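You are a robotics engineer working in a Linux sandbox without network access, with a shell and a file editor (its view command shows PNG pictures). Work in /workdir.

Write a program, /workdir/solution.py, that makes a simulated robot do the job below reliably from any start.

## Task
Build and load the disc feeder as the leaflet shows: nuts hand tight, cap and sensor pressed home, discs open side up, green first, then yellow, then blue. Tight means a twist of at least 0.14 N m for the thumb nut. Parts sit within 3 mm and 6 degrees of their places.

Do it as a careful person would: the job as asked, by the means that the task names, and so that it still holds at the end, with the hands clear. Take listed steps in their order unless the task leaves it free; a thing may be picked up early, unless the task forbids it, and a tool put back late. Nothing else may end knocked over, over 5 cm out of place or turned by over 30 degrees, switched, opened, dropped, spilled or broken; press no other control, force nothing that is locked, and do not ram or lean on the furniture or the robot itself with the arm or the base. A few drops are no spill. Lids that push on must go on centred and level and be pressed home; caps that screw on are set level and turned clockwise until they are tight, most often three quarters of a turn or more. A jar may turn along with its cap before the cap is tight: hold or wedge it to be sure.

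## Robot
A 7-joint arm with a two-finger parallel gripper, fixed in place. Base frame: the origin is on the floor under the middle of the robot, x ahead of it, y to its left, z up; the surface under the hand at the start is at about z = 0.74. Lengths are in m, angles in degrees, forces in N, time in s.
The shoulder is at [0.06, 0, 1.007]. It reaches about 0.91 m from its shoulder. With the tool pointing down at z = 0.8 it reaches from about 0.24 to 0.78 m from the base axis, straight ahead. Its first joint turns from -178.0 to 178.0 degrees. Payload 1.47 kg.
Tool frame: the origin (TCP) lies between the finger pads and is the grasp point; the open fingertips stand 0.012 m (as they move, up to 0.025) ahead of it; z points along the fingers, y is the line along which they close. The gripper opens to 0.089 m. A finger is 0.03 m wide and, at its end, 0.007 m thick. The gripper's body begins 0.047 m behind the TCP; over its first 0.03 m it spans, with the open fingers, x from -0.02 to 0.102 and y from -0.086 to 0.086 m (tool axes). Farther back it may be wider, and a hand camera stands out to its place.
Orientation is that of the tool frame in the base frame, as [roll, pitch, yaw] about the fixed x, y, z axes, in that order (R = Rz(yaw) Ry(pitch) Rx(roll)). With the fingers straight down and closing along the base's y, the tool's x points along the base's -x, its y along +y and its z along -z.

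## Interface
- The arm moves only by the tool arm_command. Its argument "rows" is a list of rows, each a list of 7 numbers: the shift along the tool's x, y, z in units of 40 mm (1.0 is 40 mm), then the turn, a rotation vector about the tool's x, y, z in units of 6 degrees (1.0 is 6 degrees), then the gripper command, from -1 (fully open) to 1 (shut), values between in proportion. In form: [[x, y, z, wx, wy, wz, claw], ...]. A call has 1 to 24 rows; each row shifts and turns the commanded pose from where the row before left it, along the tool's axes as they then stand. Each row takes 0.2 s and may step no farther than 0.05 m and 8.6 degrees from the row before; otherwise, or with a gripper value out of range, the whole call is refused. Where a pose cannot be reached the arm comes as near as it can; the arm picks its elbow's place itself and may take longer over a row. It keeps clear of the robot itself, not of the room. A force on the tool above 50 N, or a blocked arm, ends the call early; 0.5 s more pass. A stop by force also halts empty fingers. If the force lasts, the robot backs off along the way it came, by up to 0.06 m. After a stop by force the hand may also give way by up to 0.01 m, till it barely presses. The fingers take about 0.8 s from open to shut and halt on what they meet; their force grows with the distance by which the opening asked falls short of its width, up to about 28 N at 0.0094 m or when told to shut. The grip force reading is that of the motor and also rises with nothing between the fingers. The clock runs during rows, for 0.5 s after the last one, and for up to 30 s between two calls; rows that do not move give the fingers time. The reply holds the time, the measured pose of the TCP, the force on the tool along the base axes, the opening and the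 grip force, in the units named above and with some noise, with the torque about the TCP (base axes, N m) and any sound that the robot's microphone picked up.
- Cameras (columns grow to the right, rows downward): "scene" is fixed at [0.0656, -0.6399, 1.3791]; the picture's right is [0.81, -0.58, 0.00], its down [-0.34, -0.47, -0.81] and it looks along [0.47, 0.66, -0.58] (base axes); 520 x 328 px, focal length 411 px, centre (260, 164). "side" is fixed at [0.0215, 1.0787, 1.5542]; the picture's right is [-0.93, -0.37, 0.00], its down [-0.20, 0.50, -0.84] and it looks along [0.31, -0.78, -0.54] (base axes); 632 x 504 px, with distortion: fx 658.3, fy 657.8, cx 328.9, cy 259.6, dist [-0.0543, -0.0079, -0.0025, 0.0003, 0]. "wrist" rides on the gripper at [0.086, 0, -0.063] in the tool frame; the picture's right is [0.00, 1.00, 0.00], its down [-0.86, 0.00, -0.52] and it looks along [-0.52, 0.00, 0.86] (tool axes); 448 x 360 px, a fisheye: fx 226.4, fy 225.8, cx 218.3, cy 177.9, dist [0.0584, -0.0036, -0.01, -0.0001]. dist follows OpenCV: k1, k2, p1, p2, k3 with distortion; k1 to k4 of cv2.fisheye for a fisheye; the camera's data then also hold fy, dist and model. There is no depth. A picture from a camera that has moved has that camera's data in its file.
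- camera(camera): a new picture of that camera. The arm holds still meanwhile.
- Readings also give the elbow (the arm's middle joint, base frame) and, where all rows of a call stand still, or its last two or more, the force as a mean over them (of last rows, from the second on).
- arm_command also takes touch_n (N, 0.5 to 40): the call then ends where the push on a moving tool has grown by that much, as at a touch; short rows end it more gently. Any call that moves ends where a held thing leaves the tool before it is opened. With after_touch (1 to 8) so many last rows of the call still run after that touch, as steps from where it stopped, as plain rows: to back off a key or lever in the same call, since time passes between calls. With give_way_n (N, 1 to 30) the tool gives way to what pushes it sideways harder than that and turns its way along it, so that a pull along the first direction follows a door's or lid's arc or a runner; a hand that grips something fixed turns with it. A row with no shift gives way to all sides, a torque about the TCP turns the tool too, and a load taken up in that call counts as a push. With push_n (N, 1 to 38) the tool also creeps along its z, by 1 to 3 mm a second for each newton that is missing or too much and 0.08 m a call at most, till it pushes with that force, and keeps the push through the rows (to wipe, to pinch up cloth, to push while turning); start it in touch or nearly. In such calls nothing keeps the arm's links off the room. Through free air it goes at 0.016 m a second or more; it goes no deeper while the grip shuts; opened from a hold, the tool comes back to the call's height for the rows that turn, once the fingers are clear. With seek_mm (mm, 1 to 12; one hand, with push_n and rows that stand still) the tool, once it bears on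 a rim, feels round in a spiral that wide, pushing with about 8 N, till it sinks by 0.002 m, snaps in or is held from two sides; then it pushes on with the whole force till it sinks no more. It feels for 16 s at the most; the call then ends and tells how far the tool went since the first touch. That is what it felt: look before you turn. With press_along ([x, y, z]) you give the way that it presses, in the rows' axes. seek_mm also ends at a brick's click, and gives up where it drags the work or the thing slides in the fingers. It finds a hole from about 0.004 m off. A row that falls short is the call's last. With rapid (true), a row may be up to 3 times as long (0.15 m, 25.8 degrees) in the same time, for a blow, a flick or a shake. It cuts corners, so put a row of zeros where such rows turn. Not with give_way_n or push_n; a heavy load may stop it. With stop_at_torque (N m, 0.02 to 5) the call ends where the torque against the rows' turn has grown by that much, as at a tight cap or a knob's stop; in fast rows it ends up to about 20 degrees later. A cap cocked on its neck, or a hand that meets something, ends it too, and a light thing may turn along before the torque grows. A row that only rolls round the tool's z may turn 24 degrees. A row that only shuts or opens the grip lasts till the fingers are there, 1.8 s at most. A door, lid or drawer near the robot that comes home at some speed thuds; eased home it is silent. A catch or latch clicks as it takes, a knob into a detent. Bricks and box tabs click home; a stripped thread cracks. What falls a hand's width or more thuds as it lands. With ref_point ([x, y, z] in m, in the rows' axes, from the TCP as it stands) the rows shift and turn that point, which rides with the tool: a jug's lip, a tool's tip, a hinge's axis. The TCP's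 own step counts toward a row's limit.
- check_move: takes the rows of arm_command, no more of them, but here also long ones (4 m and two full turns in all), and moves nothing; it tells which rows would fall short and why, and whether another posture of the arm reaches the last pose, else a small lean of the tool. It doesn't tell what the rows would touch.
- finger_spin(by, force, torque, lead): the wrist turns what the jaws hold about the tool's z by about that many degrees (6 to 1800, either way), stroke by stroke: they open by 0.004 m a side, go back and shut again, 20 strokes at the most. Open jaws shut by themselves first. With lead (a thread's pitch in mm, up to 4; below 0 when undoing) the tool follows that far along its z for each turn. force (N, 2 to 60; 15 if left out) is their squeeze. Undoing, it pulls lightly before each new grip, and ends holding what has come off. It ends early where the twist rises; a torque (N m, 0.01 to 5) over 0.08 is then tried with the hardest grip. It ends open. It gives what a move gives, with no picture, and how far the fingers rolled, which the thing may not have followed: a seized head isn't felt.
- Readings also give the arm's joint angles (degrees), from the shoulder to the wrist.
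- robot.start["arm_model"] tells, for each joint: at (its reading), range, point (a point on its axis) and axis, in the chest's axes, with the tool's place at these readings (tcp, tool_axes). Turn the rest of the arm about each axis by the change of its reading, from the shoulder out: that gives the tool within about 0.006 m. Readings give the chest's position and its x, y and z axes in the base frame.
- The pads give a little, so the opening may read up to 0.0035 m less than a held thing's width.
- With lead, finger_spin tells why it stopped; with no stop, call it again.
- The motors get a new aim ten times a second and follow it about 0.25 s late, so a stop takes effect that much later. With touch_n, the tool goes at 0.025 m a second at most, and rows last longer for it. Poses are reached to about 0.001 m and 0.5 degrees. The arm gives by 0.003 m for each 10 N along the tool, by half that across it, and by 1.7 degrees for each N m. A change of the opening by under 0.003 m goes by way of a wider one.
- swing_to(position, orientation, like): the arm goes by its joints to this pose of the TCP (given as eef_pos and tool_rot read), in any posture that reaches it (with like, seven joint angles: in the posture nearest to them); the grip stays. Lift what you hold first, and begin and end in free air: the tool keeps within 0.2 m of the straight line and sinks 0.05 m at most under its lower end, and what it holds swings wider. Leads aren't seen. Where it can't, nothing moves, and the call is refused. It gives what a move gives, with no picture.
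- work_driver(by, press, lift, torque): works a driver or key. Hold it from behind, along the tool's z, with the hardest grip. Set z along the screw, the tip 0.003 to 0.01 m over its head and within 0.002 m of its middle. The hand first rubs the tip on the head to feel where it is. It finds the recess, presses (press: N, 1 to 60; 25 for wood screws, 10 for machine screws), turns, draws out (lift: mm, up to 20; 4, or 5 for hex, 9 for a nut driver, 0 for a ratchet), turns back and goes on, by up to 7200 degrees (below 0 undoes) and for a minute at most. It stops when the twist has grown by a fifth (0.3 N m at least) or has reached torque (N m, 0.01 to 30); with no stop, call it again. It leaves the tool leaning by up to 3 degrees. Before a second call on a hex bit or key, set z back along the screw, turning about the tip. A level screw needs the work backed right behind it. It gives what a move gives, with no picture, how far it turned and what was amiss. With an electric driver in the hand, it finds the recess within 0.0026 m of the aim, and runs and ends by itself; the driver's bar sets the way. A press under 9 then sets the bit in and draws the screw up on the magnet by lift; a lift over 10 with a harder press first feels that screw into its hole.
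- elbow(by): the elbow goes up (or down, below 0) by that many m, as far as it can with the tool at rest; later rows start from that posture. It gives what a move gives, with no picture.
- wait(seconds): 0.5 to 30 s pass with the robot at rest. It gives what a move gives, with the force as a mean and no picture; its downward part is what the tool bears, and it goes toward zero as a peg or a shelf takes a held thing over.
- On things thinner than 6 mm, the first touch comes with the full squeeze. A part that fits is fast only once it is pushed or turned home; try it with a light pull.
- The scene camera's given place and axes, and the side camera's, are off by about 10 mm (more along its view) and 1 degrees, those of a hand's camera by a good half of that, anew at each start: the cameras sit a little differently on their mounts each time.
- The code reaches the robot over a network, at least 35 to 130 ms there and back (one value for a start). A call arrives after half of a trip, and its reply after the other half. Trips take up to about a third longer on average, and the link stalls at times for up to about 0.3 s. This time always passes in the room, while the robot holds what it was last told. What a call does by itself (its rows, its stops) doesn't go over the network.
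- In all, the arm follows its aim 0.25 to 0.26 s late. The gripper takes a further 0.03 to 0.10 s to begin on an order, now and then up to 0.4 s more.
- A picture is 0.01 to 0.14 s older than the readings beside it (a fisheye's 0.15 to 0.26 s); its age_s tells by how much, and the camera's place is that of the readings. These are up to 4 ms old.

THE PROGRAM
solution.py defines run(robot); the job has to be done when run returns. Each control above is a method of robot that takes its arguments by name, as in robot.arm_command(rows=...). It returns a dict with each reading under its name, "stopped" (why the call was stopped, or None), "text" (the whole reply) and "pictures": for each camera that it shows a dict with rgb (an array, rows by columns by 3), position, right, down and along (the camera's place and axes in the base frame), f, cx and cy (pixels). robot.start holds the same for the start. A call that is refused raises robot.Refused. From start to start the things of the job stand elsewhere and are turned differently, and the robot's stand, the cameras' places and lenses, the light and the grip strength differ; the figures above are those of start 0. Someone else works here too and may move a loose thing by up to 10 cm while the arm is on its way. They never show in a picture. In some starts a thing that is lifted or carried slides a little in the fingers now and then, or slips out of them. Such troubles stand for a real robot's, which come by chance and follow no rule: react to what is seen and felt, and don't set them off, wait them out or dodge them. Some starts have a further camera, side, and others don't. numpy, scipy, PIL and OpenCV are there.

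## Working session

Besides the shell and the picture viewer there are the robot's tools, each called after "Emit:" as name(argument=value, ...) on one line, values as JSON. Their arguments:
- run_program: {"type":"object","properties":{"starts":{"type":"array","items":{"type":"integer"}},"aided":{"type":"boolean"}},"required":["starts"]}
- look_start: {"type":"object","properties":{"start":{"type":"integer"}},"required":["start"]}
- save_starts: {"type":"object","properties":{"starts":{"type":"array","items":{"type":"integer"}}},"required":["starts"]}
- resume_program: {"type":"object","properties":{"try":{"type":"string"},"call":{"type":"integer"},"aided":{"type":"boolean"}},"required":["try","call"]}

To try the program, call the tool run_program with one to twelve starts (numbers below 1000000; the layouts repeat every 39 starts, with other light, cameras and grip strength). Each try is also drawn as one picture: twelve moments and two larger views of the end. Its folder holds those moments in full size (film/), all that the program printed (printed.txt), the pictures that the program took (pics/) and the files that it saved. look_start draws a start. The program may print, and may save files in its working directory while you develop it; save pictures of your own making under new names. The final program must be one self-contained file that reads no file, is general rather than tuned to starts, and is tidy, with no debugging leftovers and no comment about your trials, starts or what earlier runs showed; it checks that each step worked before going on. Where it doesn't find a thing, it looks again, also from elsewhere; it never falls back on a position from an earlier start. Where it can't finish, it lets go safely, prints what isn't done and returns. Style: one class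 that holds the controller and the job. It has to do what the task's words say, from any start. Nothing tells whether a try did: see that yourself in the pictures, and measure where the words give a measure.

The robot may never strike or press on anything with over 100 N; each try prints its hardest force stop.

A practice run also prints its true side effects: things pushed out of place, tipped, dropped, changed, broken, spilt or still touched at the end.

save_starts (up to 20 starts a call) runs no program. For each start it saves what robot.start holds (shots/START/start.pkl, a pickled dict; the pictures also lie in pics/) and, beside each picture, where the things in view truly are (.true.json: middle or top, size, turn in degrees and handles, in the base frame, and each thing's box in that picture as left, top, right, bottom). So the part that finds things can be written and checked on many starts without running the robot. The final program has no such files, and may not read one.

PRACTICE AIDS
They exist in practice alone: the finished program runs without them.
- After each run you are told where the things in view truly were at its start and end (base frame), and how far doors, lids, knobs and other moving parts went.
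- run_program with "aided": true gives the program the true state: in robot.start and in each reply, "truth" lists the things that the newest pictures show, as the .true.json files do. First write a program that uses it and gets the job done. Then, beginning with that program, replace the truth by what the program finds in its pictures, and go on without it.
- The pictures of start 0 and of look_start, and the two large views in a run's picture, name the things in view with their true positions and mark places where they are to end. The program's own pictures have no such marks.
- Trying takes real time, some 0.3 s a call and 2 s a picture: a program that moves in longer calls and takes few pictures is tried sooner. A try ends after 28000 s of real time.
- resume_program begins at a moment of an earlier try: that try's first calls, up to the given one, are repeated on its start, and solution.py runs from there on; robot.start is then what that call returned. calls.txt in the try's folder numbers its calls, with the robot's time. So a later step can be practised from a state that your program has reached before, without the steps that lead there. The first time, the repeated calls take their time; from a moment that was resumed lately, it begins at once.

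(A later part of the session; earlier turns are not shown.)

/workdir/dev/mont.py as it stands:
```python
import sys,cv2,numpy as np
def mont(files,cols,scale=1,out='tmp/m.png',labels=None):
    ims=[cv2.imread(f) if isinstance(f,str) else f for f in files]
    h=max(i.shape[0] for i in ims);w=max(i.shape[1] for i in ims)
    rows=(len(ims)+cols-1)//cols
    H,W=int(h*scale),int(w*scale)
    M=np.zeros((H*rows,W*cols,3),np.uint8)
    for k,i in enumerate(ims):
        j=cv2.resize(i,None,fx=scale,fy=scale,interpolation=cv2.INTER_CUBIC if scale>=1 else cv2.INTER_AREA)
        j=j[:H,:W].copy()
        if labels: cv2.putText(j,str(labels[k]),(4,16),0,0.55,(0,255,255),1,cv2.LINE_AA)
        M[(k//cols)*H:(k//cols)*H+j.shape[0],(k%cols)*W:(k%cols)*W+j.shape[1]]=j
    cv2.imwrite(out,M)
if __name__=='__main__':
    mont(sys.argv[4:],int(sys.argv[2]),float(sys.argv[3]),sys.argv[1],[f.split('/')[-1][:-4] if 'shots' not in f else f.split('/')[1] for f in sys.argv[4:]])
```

```bash
cd /workdir && cat dev/src/6_job.py; cat dev/debug.py; cat dev/build.sh dev/sum.sh
```

```text
# ------------------------------------------------------------------------------------------------ job

class Assembler:
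    """Controls the arm and does the job."""

    def __init__(self, robot):
        self.robot = robot
        self.reading = robot.start
        self.aim = self.tool
        self.opening = OPEN
        self.mount = MOUNT
        self.feeder = None
        self.bench = None
        self.furniture = []
        self.places = {}
        self.fitted = []
        self.held = None
        self.in_hand = None

    # Moving

    @property
    def tool(self):
        turn = Rotation.from_euler('xyz', self.reading['tool_rot'], degrees=True).as_rotvec(degrees=True)
        return frame(1000 * np.array(self.reading['eef_pos']), turn)

    @property
    def gap(self):
        return 1000 * self.reading['finger_gap']

    def move(self, poses, **options):
        """Sends the tool through the poses, a row each. Returns why it stopped early, if it did."""
        claw = float(np.clip(1 - 2 * self.opening / OPEN, -1, 1))
        for first in range(0, len(poses), 24):
            batch = [self.aim] + poses[first:first + 24]
            steps = [inverse(a) @ b for a, b in zip(batch, batch[1:])]
            rows = [np.r_[step[:3, 3] / 40, turn_of(step) / 6, claw].round(6).tolist() for step in steps]
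            self.reading = self.robot.arm_command(rows=rows, **options)
            stopped = self.reading['stopped']
            self.aim = self.tool if stopped or 'push_n' in options else batch[-1]
            if stopped:
                return stopped
        return None

    def set_fingers(self, opening):
        self.opening = min(opening, OPEN)
        self.move([self.aim] * 3)

    def align(self, pose, like=None):
        """Goes to a pose by the joints, which is more exact than going there by rows."""
        angles = Rotation.from_matrix(pose[:3, :3]).as_euler('xyz', degrees=True)
        try:
            self.reading = self.robot.swing_to(position=(pose[:3, 3] / 1000).tolist(), orientation=angles.tolist(),
                                               like=like or self.reading['joint angles'])
            self.aim = self.tool if self.reading['stopped'] else pose
        except self.robot.Refused:
            self.move(line(self.aim, pose, 10))

    def rise(self, height):
        return self.move(line(self.aim, raised(self.aim, height), 12))

    def things(self, but=None):
        """All that stands on the bench, as (model, pose)."""
        parts = [(PARTS[name].model, pose) for name, pose in self.places.items() if name not in (but, self.held)]
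        return self.furniture + parts

    def travel(self, end, lowest=95):
        """Goes to a pose over and round everything. What it holds it carries low, lest it fall far."""
        points = hull(self.gap)
        if self.held:
            points, lowest = np.vstack([points, apply(self.in_hand, skin(PARTS[self.held].model, 6))]), 0
        floor, best = self.feeder[2, 3], (np.inf, None)
        top_near = skyline(self.things(), floor + lowest, 16)
        for pull in (0, 50, -50, 100, -100, 170, 250):
            way = arc(self.aim, end, pull)
            heights = np.array([(top_near(spots) - spots[:, 2]).max() + 10
                                for spots in (apply(pose, points) for pose in way)])
            along = np.cumsum([0] + [distance(a, b) + 2 for a, b in zip(way, way[1:])])
            if not self.held:
                heights = np.maximum(heights, np.interp(along, along[[0, -1]], [self.aim[2, 3], end[2, 3]]))
            heights[[0, -1]] = np.maximum(heights[[0, -1]], [self.aim[2, 3], end[2, 3]])
            heights = (heights - 1.5 * np.abs(along[:, None] - along)).max(1)
            way = [raised(pose, height) for pose, height in zip(way, heights)]
            cost = np.sum(np.diff(along) * (1 + (heights[1:] - floor) / 40)) + np.abs(np.diff(heights)).sum()
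            if cost < best[0] and all(stretch(pose) < 647 and radius_of(pose[:3, 3]) > 175 for pose in way):
                best = cost, way
        if best[1] is None:
            raise RuntimeError('there is no clear way for the hand')
        step = 28 if self.held else 42
        way = line(self.aim, best[1][0], step) + thin_out(best[1], step) + line(best[1][-1], end, 15)
        if self.move(way):
            raise LookupError(self.reading['stopped'])

    # Looking

    def look(self):
        self.reading = self.robot.wait(seconds=0.5)
        view = make_view(self.robot.camera(camera='wrist')['pictures']['wrist'], self.tool, self.gap)
        view.pose = view.tool @ self.mount
        return view

    def look_from(self, eye, tilt):
        """A view from as near to this point as the arm reaches."""
        pose = hand(eye, azimuth(eye), tilt) @ frame(-MOUNT[:3, 3])
        inward = level(0, 0, 0, azimuth(eye))[:3, 0] * -10
        while stretch(pose) > 630 and radius_of(pose[:3, 3]) > 300:
            pose = frame(inward) @ pose
        while radius_of(pose[:3, 3]) < 200:
            pose = frame(-inward) @ pose
        self.travel(pose)
        return self.look()

    def spot_feeder(self, views):
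        window = level(350, 0, 740)
        found = [search(FEEDER, 17, [view], window, (450, 650), np.arange(0, 360, 3), cell=3.5)[0] for view in views]
        return sorted(found, key=lambda sighting: -sighting[0])

    def survey(self):
        return [self.look_from(apply(self.feeder, (x, y, 390)), tilt)
                for side, y, tilt in ((1, 30, 8), (-1, 120, 36)) for x in side * np.arange(-360, 361, 180)]

    def explore(self):
        """Finds the feeder, the furniture and the parts, and calibrates the hand camera."""
        pictures = self.robot.start['pictures']
        views = [make_view(picture, self.tool if name == 'wrist' else None, self.gap)
                 for name, picture in pictures.items()]
        self.feeder = self.spot_feeder(views)[0][1]
        self.rise(max(1090 - self.aim[2, 3], 0))
        start = self.aim[:3, 3]
        self.align(hand(start, azimuth(start)), like=[azimuth(start), 0, 0, 100, 0, 80, 0])
        views = self.survey()
        self.feeder, support = calibrate(views, self.feeder)
        self.mount = inverse(views[0].tool) @ views[0].pose
        ring = [(x, y, 0) for x in range(-200, 201, 8) for y in range(-130, 131, 8) if abs(x) > 170 or abs(y) > 95]
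        self.bench = np.median(np.vstack([colours(view, apply(self.feeder, ring)) for view in views]), axis=0)
        self.find_furniture(views)
        close = []
        for x, twist, tilt, away in ((0, -90, 0, 240), (-40, 0, 20, 220), (50, 0, -5, 230), (0, 90, 0, 240)):
            middle = apply(self.feeder, (x, -20, 20))
            self.travel(hand(middle, azimuth(middle) + twist, tilt) @ frame(-apply(MOUNT, (0, 0, away))))
            close.append(self.look())
        self.feeder, support = calibrate(views + close, self.feeder)
        self.mount = inverse(views[0].tool) @ views[0].pose
        if support < 0.4:
            raise RuntimeError('the feeder was not found')
        self.find_furniture(views)
        for name in sorted(PARTS, key=lambda name: PARTS[name].model in (NUT, TUBE)):
            self.locate(name, views, self.feeder @ level(0, 30, 0), (540, 340))

    def find_furniture(self, views):
        feet = search(LEAFLET_FOOT, 2, views, self.feeder @ level(0, 230, 0), (280, 180), np.arange(-36, 37, 2),
                      painter(self.bench, PAPER), cell=3, count=5)
        pose, support = max((fit(LEAFLET, foot @ level(0, 96.5, 0), views, (20, 10, 0.1, 0.1, 0.1, 2),
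                                 reaches=(8, 5, 3, 2)) for _, foot in feet), key=lambda result: result[1])
        self.furniture = [(LEAFLET, pose)] if support > 0.3 else []
        for model, count in ((DEEP_TRAY, 1), (TRAY, 3)):
            for score, pose in search(model, model.high[2], views, self.feeder, (620, 240), np.arange(-90, 90, 2.5),
                                      screens=self.furniture[:1], cell=4, count=count):
                if score > 0.77 and all(distance(pose, other) > 150 for _, other in self.furniture):
                    self.furniture.append((model, fit(model, pose, views, (5, 5, 0.1, 0.1, 0.1, 2),
                                                      reaches=(4, 3))[0]))
        self.furniture.append((FEEDER, self.feeder))

    def floor_at(self, pose):
        """The height of the bench or tray under a pose."""
        for model, tray_pose in self.furniture:
            if model in (TRAY, DEEP_TRAY) and (np.abs(apply(inverse(tray_pose), pose[:3, 3])) < model.high)[:2].all():
                return self.feeder[2, 3] + 4
        return self.feeder[2, 3]

    def locate(self, name, views, around, size):
        """Searches the views for a part near a pose and notes its place. Returns whether it was found."""
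        part, others = PARTS[name], self.things(but=name)
        window = self.feeder @ level(*apply(inverse(self.feeder), around[:3, 3])[:2], 2)
        found = []
        for score, pose in search(part.model, part.top, views, window, size, np.arange(0, part.period or 1, 4),
                                  painter(self.bench, part.paint), self.furniture[:1], count=4):
            core = apply(pose, [(0, 0, 9)])
            if score < 0.28 or clearance(core, [(m, p) for m, p in others if m is not FEEDER]) < 3:
                continue
            pose = raised(pose, self.floor_at(pose) - pose[2, 3])
            pose, support = max((fit(part.model, pose @ level(0, 0, 0, turn), views, (3, 3, 0.5, 0.1, 0.1, 3), others,
                                     reaches=(3, 2, 1.5)) for turn in ((-2, 0, 2) if part.period else (0,))),
                                key=lambda result: result[1])
            found.append((score * support, pose))
        self.note('locate', name, np.array([rating for rating, _ in found]))
        rating, pose = max(found, key=lambda result: result[0], default=(0, None))
        if rating < part.least:
            return False
        if part.model is SENSOR:
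            side = lens_side(views, pose)
            self.note('lens', side)
            if side > 0 or side == 0 and name in self.places and abs(yaw_of(inverse(self.places[name]) @ pose)) > 90:
                pose = pose @ level(0, 0, 0, 180)
        self.places[name] = pose
        return True

    def note(self, *words):
        pass

    # Handling

    def goal_turns(self, name):
        part = PARTS[name]
        return range(0, 360, 15) if not part.period else (0, 180) if part.model is BRIDGE else (0,)

    def rate(self, tool, width, name, spare):
        """How well the hand fits at a pose with its fingers opened by spare; None if it doesn't."""
        if not (in_reach(tool) and in_reach(raised(tool, 40))):
            return None
        room = clearance(apply(tool, hull(width + spare)), self.things(but=name), 8)
        return None if room < 1.5 else room - abs(twist_of(tool)) / 30 - max(stretch(tool) - 620, 0) / 10

    def plan_grip(self, name):
        """Chooses how to grip a part: (pose on the part, width, spare opening, its pose on the feeder)."""
        part, place = PARTS[name], self.places[name]
        for tilt in (0, 12, 22, 30, 38, 46, 54, -15, -30):
            options = []
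            for grip in part.grips:
                for flip in (0, 180):
                    hold, width = grip_pose(grip, flip, tilt), grip[3]
                    for spare in (22, 14, 8):
                        rating = self.rate(place @ hold, width, name, spare)
                        if rating is not None:
                            options.append((rating + spare / 3, hold, width, spare))
            for _, hold, width, spare in sorted(options, key=lambda option: -option[0]):
                goal = self.plan_goal(name, hold, width) if tilt == 0 else None
                if tilt or goal is not None:
                    return hold, width, spare, goal
        raise RuntimeError(f'the hand has no room to grip the {name}')

    def plan_goal(self, name, hold, width):
        """The part's pose on the feeder that suits this grip best, or None."""
        part, options = PARTS[name], []
        for turn in self.goal_turns(name):
            goal = self.feeder @ part.goal @ level(0, 0, 0, turn)
            if part.model is DISC:
                goal = raised(goal, part.entry - 9)
            rating = self.rate(goal @ hold, width, name, 8)
            if rating is not None:
                options.append((rating, goal))
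        return max(options, key=lambda option: option[0], default=(0, None))[1]

    def find(self, name):
        """Searches for a part that isn't where it was: first near there, then all over the bench."""
        self.opening = OPEN
        if name in self.places:
            last = self.places[name]
            middle = last[:3, 3]
            around = level(*middle[:2], self.feeder[2, 3], azimuth(middle))
            views = []
            for x, y in ((0, 0), (-40, 120), (-40, -120)):
                views.append(self.look_from(apply(around, (x, y, 300)), 25))
                if len(views) != 2 and self.locate(name, views, last, (140, 140)):
                    return
        if not self.locate(name, self.survey(), self.feeder @ level(0, 30, 0), (560, 360)):
            self.note(f'the {name} was not found')
            return True

    def pick(self, name):
        """Grips a part and lifts it. Returns where it is to go on the feeder, or None for a tilted grip."""
        part = PARTS[name]
        hold, width, spare, goal = self.plan_grip(name)
        hover = self.places[name] @ hold
        if part.model is SENSOR and goal is not None:
            sides = [self.places[name] @ grip_pose(part.grips[1], flip, 0) for flip in (0, 180)]
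            hover = min(sides, key=lambda pose: abs(twist_of(pose)))
        self.opening = OPEN
        self.travel(raised(hover, part.model.high[2] + 50))
        views = [self.look()]
        if not self.locate(name, views, self.places[name], (16, 16)):
            raise LookupError(f'the {name} has moved')
        hold, width, spare, goal = self.plan_grip(name)
        self.opening = min(width + spare, OPEN)
        tip_height = apply(hold, [(x, 0, fingertip(width)) for x in (-15, 15)])[:, 2].min()
        above = part.model.high[2] - tip_height + 10
        self.travel(raised(self.places[name] @ hold, above), lowest=0)
        views.append(self.look())
        pose, support = fit(part.model, self.places[name], views, (2, 2, 0.5, 0.3, 0.3, 2), self.things(but=name))
        latest = fit(part.model, pose, views[1:], np.full(6, 0.01), self.things(but=name), reaches=(1.5,))[1]
        self.note('refit', support, latest, (inverse(self.places[name]) @ pose)[:3, 3])
        if latest < 0.25:
            raise LookupError(f'the {name} has moved')
        self.places[name] = pose
        target = pose @ hold
        self.align(raised(target, above))
        self.move(line(self.aim, target, 8), touch_n=6)
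        self.set_fingers(width - 12)
        self.held, self.in_hand, self.width = name, inverse(self.tool) @ pose, width
        self.note('in hand', self.in_hand[:3, 3], 'plan', inverse(hold)[:3, 3])
        self.in_hand = frame((self.in_hand[0, 3], 0, self.in_hand[2, 3]), turn_of(inverse(hold)))
        self.look()
        if self.rise(8):
            raise LookupError(self.reading['stopped'])
        return goal

    def park(self, name):
        """Sets the held part down on a tray, where the hand can grip it upright."""
        part, hold, options = PARTS[name], inverse(self.in_hand), []
        points = np.vstack([apply(hold, hull(self.width + 10)), skin(part.model, 8)])
        outward = twist_of(hold) + azimuth(hold[:3, 3])
        for tray_pose in [pose for model, pose in self.furniture if model is TRAY]:
            others = [(model, pose) for model, pose in self.things() if pose is not tray_pose]
            margin = np.hypot(*part.model.high[:2]) + 25
            for x in np.linspace(margin - 100, 100 - margin, 3):
                for y in np.linspace(margin - 140, 140 - margin, 7):
                    spot = apply(tray_pose, (x, y, 4))
                    for twist in (0, -40, 40):
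                        place = level(*spot, azimuth(spot) + twist - outward)
                        if 280 < radius_of(spot) < 660 and in_reach(place @ hold):
                            room = clearance(apply(place, points), others, 45)
                            options.append((room - distance(place, self.aim) / 40 - abs(twist) / 20, room, place))
        _, room, place = max(options, key=lambda option: option[0], default=(0, 0, None))
        if room < 5:
            raise RuntimeError(f'there is no room to set the {name} down')
        self.travel(raised(place, 25) @ hold)
        self.check_hold()
        self.move(line(self.aim, raised(place, -4) @ inverse(self.in_hand), 4), touch_n=3)
        self.places[name] = raised(self.tool @ self.in_hand, place[2, 3] - (self.tool @ self.in_hand)[2, 3])
        self.set_fingers(self.width + 14)
        self.held = None
        self.rise(part.model.high[2] + 15)

    def check_hold(self):
        """Measures how the held part lies in the fingers now."""
        view, others = self.look(), self.things()
        if abs(self.gap - self.width) > 4:
            raise LookupError(f'the {self.held} is not in the fingers')
        model, axes = PARTS[self.held].model, np.abs(self.in_hand[:3, :3].T)
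        rolls = model is CYLINDER
        results = [fit(model, view.tool @ self.in_hand, [view], np.r_[axes @ (0.7, 0.4, 0.5), 0.4, 0.4, 0.4], others,
                       reaches=(3, 1.5, 1.5))]
        pads = frame((0, 0, fingertip(self.width) - 7))
        slack = np.r_[axes @ (3, 0.4, 3), axes @ (6 if rolls else 0.5, 5, 0.5)]
        for x in (-4, 0, 4):
            for z in (0, 4, 8):
                for pitch in (-9, 0, 9):
                    for roll in (-10, 0, 10) if rolls else (0,):
                        start = view.tool @ pads @ frame((x, 0, z), (roll, pitch, 0)) @ inverse(pads) @ self.in_hand
                        results.append(fit(model, start, [view], slack, others, reaches=(7, 4, 2.5, 1.5)))
        loose = max(results[1:], key=lambda result: result[1])
        pose, support = loose if loose[1] > results[0][1] + 0.08 else results[0]
        for p, q in (results[0], loose):
            self.note('hold', q, (inverse(view.tool) @ p)[:3, 3] - self.in_hand[:3, 3], turn_of(inverse(view.tool) @ p @ inverse(self.in_hand)), '<' if p is pose else '')
        self.in_hand = inverse(view.tool) @ pose

    def put(self, name, goal):
        part = PARTS[name]
        entry = 9 if part.model is DISC else part.entry
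        self.travel(raised(goal, entry + 16) @ inverse(self.in_hand))
        self.check_hold()
        seat = goal @ inverse(self.in_hand)
        self.align(raised(seat, entry + 3))
        self.note('aligned', (self.tool - raised(seat, entry + 3))[:3, 3])
        if part.model is DISC:
            self.move(line(self.aim, seat, 4), touch_n=5)
        else:
            self.move([self.aim] * (6 + entry // 2), push_n=6, press_along=(-self.aim[2, :3]).tolist())
        self.note('off seat', (self.tool - seat)[:3, 3])
        if part.model is NUT:
            for _ in range(3):
                self.reading = self.robot.finger_spin(by=1440, force=25, torque=0.2, lead=1.0)
                self.aim = self.tool
                self.note('off seat', (self.tool - seat)[:3, 3])
                if self.reading['stopped']:
                    break
        elif self.tool[2, 3] - seat[2, 3] > 1.5 or part.model in (SENSOR, CAP) and 'snap' not in self.reading['text']:
            self.move([self.aim] * 6, push_n=25 if part.model in (SENSOR, CAP) else 10, seek_mm=3,
                      press_along=(-self.aim[2, :3]).tolist())
            self.note('off seat', (self.tool - seat)[:3, 3], self.reading['tool_rot'], self.reading.get('heard'))
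        self.set_fingers(self.width + 9)
        self.held, self.places[name] = None, self.feeder @ part.goal
        self.fitted.append(name)
        self.rise(30)
        self.opening = OPEN
        self.rise(20)
        pose, support = fit(part.model, self.places[name], [self.look()], (0.3, 0.3, 3, 1, 1, 1), self.things(but=name))
        self.note('placed', name, support, (inverse(self.places[name]) @ pose)[:3, 3])

    def work(self):
        self.explore()
        for name in PARTS:
            for _ in range(6):
                try:
                    goal = self.pick(name)
                    if goal is None:
                        self.park(name)
                    else:
                        self.put(name, goal)
                        break
                except LookupError as trouble:
                    self.note(trouble)
                    if self.held:
                        self.places[name] = self.tool @ self.in_hand
                    self.held = None
                    if self.find(name):
                        del self.places[name]
                        break
        self.rise(80)


def run(robot):
    Assembler(robot).work()

# ---- dev tail
import pickle as _pk, time as _time, traceback as _tb, sys as _sys
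np.set_printoptions(precision=2, suppress=True, linewidth=220)
_V = []; _LOG = open('log.txt', 'w') if __name__ != 'sol' else None
def _log(*w):
    print(*[('%.2f' % x if isinstance(x, (float, np.floating)) else x) for x in w], file=_LOG, flush=True)
def _note(self, *w): _log('  #', *w)
Assembler.note = _note
def _wrap_robot(robot):
    class R:
        Refused = robot.Refused; start = robot.start; n = 0
        def __getattr__(s, k):
            f = getattr(robot, k)
            def g(**a):
                R.n += 1; who = _sys._getframe(1); chain = []
                while who and len(chain) < 3: chain.append(who.f_code.co_name); who = who.f_back
                try: r = f(**a)
                except robot.Refused as e: _log(R.n, k, 'REFUSED', e); raise
                if k not in ('camera', 'wait', 'check_move'):
                    _log(R.n, '<'.join(c for c in chain if c != 'move'), len(a.get('rows', [])) or '', {x: y for x, y in a.items() if x not in ('rows', 'position', 'orientation', 'like')} or '',
                         np.round(np.array(r['eef_pos']) * 1e3, 1), 'F', np.array(r['contact_force']), 'gap %.1f' % (r['finger_gap'] * 1e3), ('STOP ' + r['stopped']) if r['stopped'] else '',
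                         *[l for l in r['text'].split('\n') if 'sound' in l.lower() or 'heard' in l.lower()])
                return r
            return g
    return R()
_look = Assembler.look
def _look2(self):
    v = _look(self); v.number = len(_V)
    _V.append(dict(view=SimpleNamespace(**dict(vars(v), image=np.clip(v.image + .5, 0, 255).astype(np.uint8))), who=_sys._getframe(1).f_code.co_name, held=self.held, in_hand=self.in_hand, places=dict(self.places), feeder=self.feeder, bench=self.bench, fitted=list(self.fitted),
                   furniture=[([k for k, m in globals().items() if m is a and k.isupper()][0], p) for a, p in self.furniture], truth=self.reading.get('truth')))
    _log('  view', v.number, _V[-1]['who']); return v
Assembler.look = _look2
_run = run
def run(robot):
    t = _time.process_time()
    try: _run(_wrap_robot(robot))
    except Exception: _log(_tb.format_exc()); print(_tb.format_exc()[-600:])
    finally: _pk.dump(_V, open('views.pkl', 'wb')); _log('cpu', _time.process_time() - t)
#!/bin/sh
cd /workdir; cat dev/src/[0-9]_*.py > dev/sol.py
if [ "$1" = dev ]; then cat dev/sol.py dev/debug.py > solution.py; fi
#!/bin/sh
# short account of runs: sum.sh 013
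for d in /workdir/runs/$1*; do echo "== $(basename $d) $(tail -1 $d/log.txt)"; grep "STOP\|REFUSED\|Error\|moved\|not found\|not in the\|heard: [^s]" $d/log.txt | grep -v "rose to the torque\|it sank and bears" | sed 's/; the commanded.*//;s/ F \[[^]]*\]//' | cut -c1-170; done
```

```bash
cd /workdir; cat dev/data.py dev/show.py dev/crop.py; ls runs | tail -40
```

```text
import sys,pickle,glob;sys.path.insert(0,'/workdir/dev')
from sol import *
from mont import mont
np.set_printoptions(precision=2,suppress=True,linewidth=220)
M0=np.eye(4);M0[:3,:3]=Rotation.from_euler('xyz',[-31.15,0,90],degrees=True).as_matrix();M0[:3,3]=[86.2,0,-63.5]
def files(): return sorted(glob.glob('/workdir/runs/*/survey.pkl'),key=lambda f:int(f.split('start')[1].split('/')[0]))
def load(f,mount=M0):
    d=pickle.load(open(f,'rb'));V=[]
    for p in d['views']:
        v=make_view(p,p['tool'],p['gap']);v.pose=p['tool']@mount;V.append(v)
    return int(f.split('start')[1].split('/')[0]),d,V
def draw(v,items,S=3,box=None,screens=[]):
    im=cv2.resize(np.clip(v.image[:,:,::-1]*1.2,0,255).astype(np.uint8),None,fx=S,fy=S,interpolation=cv2.INTER_CUBIC);A=[]
    for m,T in items:
        f=match_edges(v,m,T,list(screens),1.5)
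        if f is None: continue
        uv=project(v,f.points)[0];A.append(uv)
        for q,w,o,c in zip(uv,f.weight,f.offset,f.sharpness): 
            x,y=np.round((q+0.5)*S-0.5).astype(int);im[y:y+1+(S>2),x:x+1+(S>2)]=(0,255,0) if abs(o)<0.6 and c>.2 else (0,0,255)
    if box and A:
        uv=A[0];c=((uv.max(0)+uv.min(0))/2*S).astype(int);x0=max(0,c[0]-box//2);y0=max(0,c[1]-box//2);im=im[y0:y0+box,x0:x0+box]
    return im
KIND={'pusher block':(PUSHER,23.6),'air cylinder':(CYLINDER,23.8),'magazine bridge':(BRIDGE,16),'magazine tube':(TUBE,80),'test disc':(DISC,24),'light sensor':(SENSOR,34),'thumb nut':(NUT,12),'pivot cap':(CAP,14)}
def truths(d):
    out=[]
    for t in d['start']['truth']:
        if t['name'] in KIND: out.append((t['name'],level(t['centre'][0]*1e3,t['centre'][1]*1e3,t['foot_top_z'][0]*1e3,t['yaw'])))
    return out
def calibrated():
    C=pickle.load(open('/workdir/tmp/cal.pkl','rb'))
    for f in files():
        st=int(f.split('start')[1].split('/')[0])
        if st in C: yield (*load(f,C[st][1]),C[st][0])
# usage: show.py RUN view numbers... ; overlays held part, places and feeder
from data import *
import sol
def views(run):
    f=glob.glob('/workdir/runs/%s*/views.pkl'%run)[0];R=pickle.load(open(f,'rb'))
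    for r in R: r['view'].image=r['view'].image.astype(np.float32);r['furniture']=[(getattr(sol,k),p) for k,p in r['furniture']]
    return R
if __name__=='__main__':
    R=views(sys.argv[1]);ims=[];a=[x for x in sys.argv[2:] if x[0]!='-'];raw='-r' in sys.argv;full='-f' in sys.argv
    for k in map(int,a):
        r=R[k];v=r['view'];n=R[min(k+1,len(R)-1)]
        it=[(PARTS[m].model,p) for m,p in n['places'].items() if m!=r['held']]+[(FEEDER,r['feeder'])]
        if r['held']: it=[(PARTS[r['held']].model,v.tool@(n['in_hand'] if n['held']==r['held'] else r['in_hand']))]+it
        im=draw(v,[] if raw else it,2 if full else 3);ims.append(im[:640] if full else im[390:930,360:960])
    mont(ims,2 if full else 3,1,'tmp/a.png',a)
# crop.py out RUN:view:name ... raw|overlay close crops round a part
from show import *
def crop(v,T,model,S=6,half=45,over=True,gain=1.3):
    c=apply(T,(model.low+model.high)/2);uv=project(v,apply(inverse(v.pose),c))[0]
    im=cv2.resize(np.clip(v.image[:,:,::-1]*gain,0,255).astype(np.uint8),None,fx=S,fy=S,interpolation=cv2.INTER_CUBIC)
    if over:
        f=match_edges(v,model,T,[],1.5)
        if f is not None:
            for q,o,k in zip(project(v,f.points)[0],f.offset,f.sharpness):
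                x,y=np.round((q+0.5)*S-0.5).astype(int);im[y:y+2,x:x+2]=(0,255,0) if abs(o)<0.6 and k>.2 else (0,0,255)
    im=cv2.copyMakeBorder(im,half*S,half*S,half*S,half*S,0);x,y=(uv*S).astype(int)
    return im[y:y+2*half*S,x:x+2*half*S]
def part_views(R,name,who=('pick','check_hold')):
    out=[]
    for k,r in enumerate(R):
        n=R[min(k+1,len(R)-1)];v=r['view']
        if r['who'] not in who: continue
        if r['held']==name: T=v.tool@(n['in_hand'] if n['held']==name else r['in_hand'])
        elif r['held'] is None and name in n['places'] and name not in r['fitted'] and distance(n['places'][name],v.tool)<25: T=n['places'][name]
        else: continue
        out.append((k,v,T))
    return out
if __name__=='__main__':
    ims=[];name=sys.argv[1];half=int(sys.argv[2])
    for run in sys.argv[3:]:
        if run[0]=='-': continue
        for k,v,T in part_views(views(run),name)[:4]:
            ims.append(crop(v,T,PARTS[name].model,max(2,220//half),half,'-r' not in sys.argv))
    mont(ims,4,1,'tmp/a.png')
003_start0
004_start0
005_start0
006_start0
007_start0
008_start0
008_start2
009_start1
009_start10
009_start12
009_start14
009_start17
009_start18
009_start27
009_start31
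009_start34
009_start37
009_start7
009_start9
010_start1
010_start10
011_start0
012_start0
013_start1
013_start3
013_start4
013_start5
013_start6
013_start8
014_start8
015_start0
```

View /workdir/start0/pics/000_scene.png

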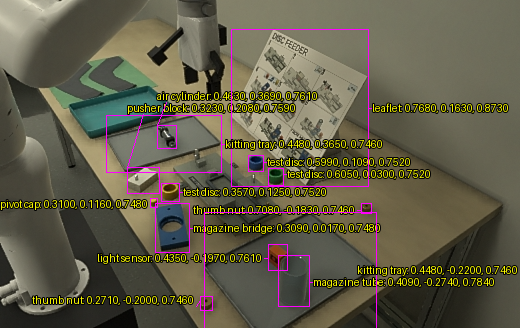

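View /workdir/start0/pics/000_side.png

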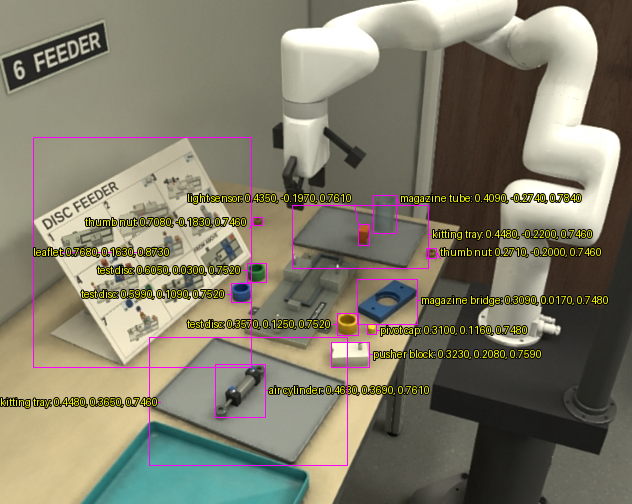

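```bash
cd /workdir && grep -n "put<\|off seat\|aligned\|placed\|set_fingers<put" runs/013_start4/log.txt | cut -c1-230 | sed -n 1,75p; python3 -c "import numpy, scipy, cv2; print(numpy.__version__, scipy.__version__, cv2.__version__)"
```

```text
61:62 align<put<work   [133.  522.7 817.9] F [-0.2 -0.6 -0.9] gap 41.8 
62:  # aligned [-0.05 -0.25 -0.25]
63:63 put<work 19 {'push_n': 6, 'press_along': [-0.010923261066195351, -0.0011816719077574695, 0.9999396411879977]} [132.8 523.7 788.6] F [-0.9 -1.8  4.9] gap 41.8 
64:  # off seat [-0.25  0.75  0.45]
65:64 set_fingers<put 3  [132.7 523.6 788.6] F [0.  0.1 0. ] gap 51.0 
69:  # placed pusher 0.85 [-0.13  0.22  0.68]
86:84 align<put<work   [ 50.5 523.6 819.5] F [-0.1  0.1 -1.3] gap 21.0 
87:  # aligned [-0.12  0.21 -0.6 ]
88:85 put<work 15 {'push_n': 6, 'press_along': [-0.010025597775513935, -0.0016581127474666639, 0.9999483676927322]} [ 50.4 523.5 799.1] F [ 1.1 -2.4  5.2] gap 21.0 
89:  # off seat [-0.22  0.11 -0.  ]
90:86 set_fingers<put 3  [ 50.4 523.5 799.1] F [ 0.7  0.  -0.1] gap 30.0 
94:  # placed cylinder 0.50 [-0.08  0.36 -1.35]
112:106 align<put<work   [260.1 569.6 802.3] F [ 0.1 -0.3  0. ] gap 20.3 
113:  # aligned [0.36 0.39 0.45]
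114:107 put<work 10 {'push_n': 6, 'press_along': [0.0007178230640639268, -0.00015373686466897045, 0.9999997305474757]} [259.8 568.9 790.8] F [-0.5 -2.9  5.7] gap 20.3  heard: snap
115:  # off seat [ 0.06 -0.31 -0.05]
116:108 set_fingers<put 3  [259.9 568.9 790.8] F [ 0.5 -0.6  0.7] gap 28.7 
120:  # placed sensor 0.87 [-0.01 -0.01  0.04]
137:128 align<put<work   [192.2 523.8 832.5] F [-0.1  0.6 -1.9] gap 58.0 
138:  # aligned [ 0.18 -0.24 -0.18]
139:129 put<work 18 {'push_n': 6, 'press_along': [-0.0024999785075366116, -0.0035121036844546734, 0.9999907075744111]} [192.2 524.6 805.8] F [ 2.  -0.5  3.9] gap 58.0 
140:  # off seat [0.18 0.56 0.12]
141:130 set_fingers<put 3  [192.1 524.6 805.7] F [ 0.2 -0.2 -0.8] gap 67.1 
145:  # placed bridge 0.88 [-0.18  0.59 -0.01]
162:150 align<put<work   [ -7.  523.6 827.9] F [ 0.4 -0.8 -0.2] gap 15.6 
163:  # aligned [-0.34  0.51 -0.14]
164:151 put<work 11 {'push_n': 6, 'press_along': [-0.02080767019921981, 0.002395125128165079, 0.9997806280562254]} [ -5.1 523.5 820.4] F [ 2.  -3.7  4.7] gap 15.6 
165:  # off seat [1.56 0.41 5.36]
166:152 put<work 6 {'push_n': 25, 'seek_mm': 3, 'press_along': [-0.012217000835247231, 0.0017451981114497532, 0.9999238466874081]} [ -5.2 522.9 811.4] F [ 0.6 -0.2 -0.5] gap 15.6 STOP stopped in row 6: it sank and bears again, or 
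167:  # off seat [ 1.46 -0.19 -3.64] [179.7, -0.2, 179.8] snap
168:153 set_fingers<put 3  [ -5.2 522.9 811.3] F [ 1.  -0.3 -0.4] gap 24.6 
172:  # placed cap 0.90 [ 0.   -0.    0.36]
189:173 align<put<work   [192.4 475.5 837.4] F [-0.5  0.  -0.3] gap 21.8 
190:  # aligned [ 0.17  0.32 -0.52]
191:174 put<work 10 {'push_n': 6, 'press_along': [0.012446538684019971, -0.006876824575565637, 0.9998988913677941]} [192.8 475.6 832.9] F [ 0.  -1.7  5. ] gap 21.8 
192:  # off seat [0.57 0.42 5.98]
193:175 put<work<run  {'by': 1440, 'force': 25, 'torque': 0.2, 'lead': 1.0} [192.2 474.1 831.1] F [-0.2 -0.3  1.2] gap 32.8 
194:  # off seat [-0.03 -1.08  4.18]
195:176 put<work<run  {'by': 1440, 'force': 25, 'torque': 0.2, 'lead': 1.0} [192.3 474.6 828.6] F [-0.6  0.4 -0.5] gap 32.8 
196:  # off seat [ 0.07 -0.58  1.68]
197:177 put<work<run  {'by': 1440, 'force': 25, 'torque': 0.2, 'lead': 1.0} [192.4 474.  827.4] F [-0.5 -0.1  0.2] gap 32.8 STOP the twist at the wrist rose to the torque asked for
198:  # off seat [ 0.17 -1.18  0.48]
199:178 set_fingers<put 3  [192.3 474.  827.4] F [-0.1  0.1  0.4] gap 30.7 
203:  # placed first nut 0.87 [-0.06 -0.06 -0.48]
239:216 align<put<work   [192.6 573.1 836. ] F [ 0.2 -0.2  0.1] gap 22.0 
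240:  # aligned [0.47 0.1  0.57]
241:217 put<work 10 {'push_n': 6, 'press_along': [0.016834578657685468, -0.008152513377282513, 0.999825051440026]} [192.3 573.2 829.5] F [-0.1 -2.1  5.3] gap 21.4 
242:  # off seat [0.17 0.2  5.07]
243:218 put<work<run  {'by': 1440, 'force': 25, 'torque': 0.2, 'lead': 1.0} [192.5 572.6 826.8] F [ 0.2 -0.1 -0.6] gap 32.6 
244:  # off seat [ 0.37 -0.4   2.37]
245:219 put<work<run  {'by': 1440, 'force': 25, 'torque': 0.2, 'lead': 1.0} [192.5 571.9 824.9] F [-0.5 -0.6 -0.7] gap 32.6 
246:  # off seat [ 0.37 -1.1   0.47]
247:220 put<work<run  {'by': 1440, 'force': 25, 'torque': 0.2, 'lead': 1.0} [192.3 572.  823.8] F [ 0.  -0.3 -0.2] gap 32.4 STOP the twist at the wrist rose to the torque asked for
248:  # off seat [ 0.17 -1.   -0.63]
249:221 set_fingers<put 3  [192.2 572.  823.8] F [-0.1  1.   0.6] gap 31.1 
253:  # placed second nut 0.73 [-0.06 -0.09 -0.81]
270:241 align<put<work   [191.7 523.1 869.9] F [-0.7  0.3 -0.5] gap 49.8 
271:  # aligned [-0.32  0.17 -0.31]
272:242 put<work 11 {'push_n': 6, 'press_along': [-0.006091674740034762, -0.0008944513971623664, 0.9999810455481437]} [192. 524. 857.] F [ 0.2 -0.5  4.1] gap 49.8 
273:  # off seat [-0.02  1.07 -0.21]
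274:243 set_fingers<put 3  [192.  524.  856.9] F [0.5 0.3 0.4] gap 58.9 
278:  # placed tube 0.71 [-0.24  0.26 -0.62]
295:263 align<put<work   [192.5 523.6 907.3] F [ 0.1 -0.1  0.3] gap 39.5 
296:  # aligned [ 0.25  0.13 -0.19]
297:264 put<work 4 {'touch_n': 5} [192.2 522.7 894.8] F [ 0.5 -0.5 -0.4] gap 39.5 
298:  # off seat [-0.05 -0.77 -0.69]
299:265 set_fingers<put 3  [192.2 522.7 894.9] F [0.4 1.1 0.1] gap 48.8  heard: thud
303:  # placed green disc 0.09 [-0.03 -0.05  2.59]
320:285 align<put<work   [193.1 524.4 906.9] F [-0.1  0.7 -0.6] gap 39.6 
321:  # aligned [ 0.61 -0.06 -0.47]
322:286 put<work 4 {'touch_n': 5} [192.7 524.4 894.6] F [-0.5  0.5 -0.1] gap 39.6 
323:  # off seat [ 0.21 -0.06 -0.77]
324:287 set_fingers<put 3  [192.7 524.3 894.7] F [ 0.7 -0.6  0.3] gap 48.5 
328:  # placed yellow disc 0.34 [-0.18  0.07 -1.26]
345:307 align<put<work   [191.9 522.5 907.4] F [ 0.4  0.  -0.4] gap 39.9 
2.3.5 1.16.1 4.12.0
```

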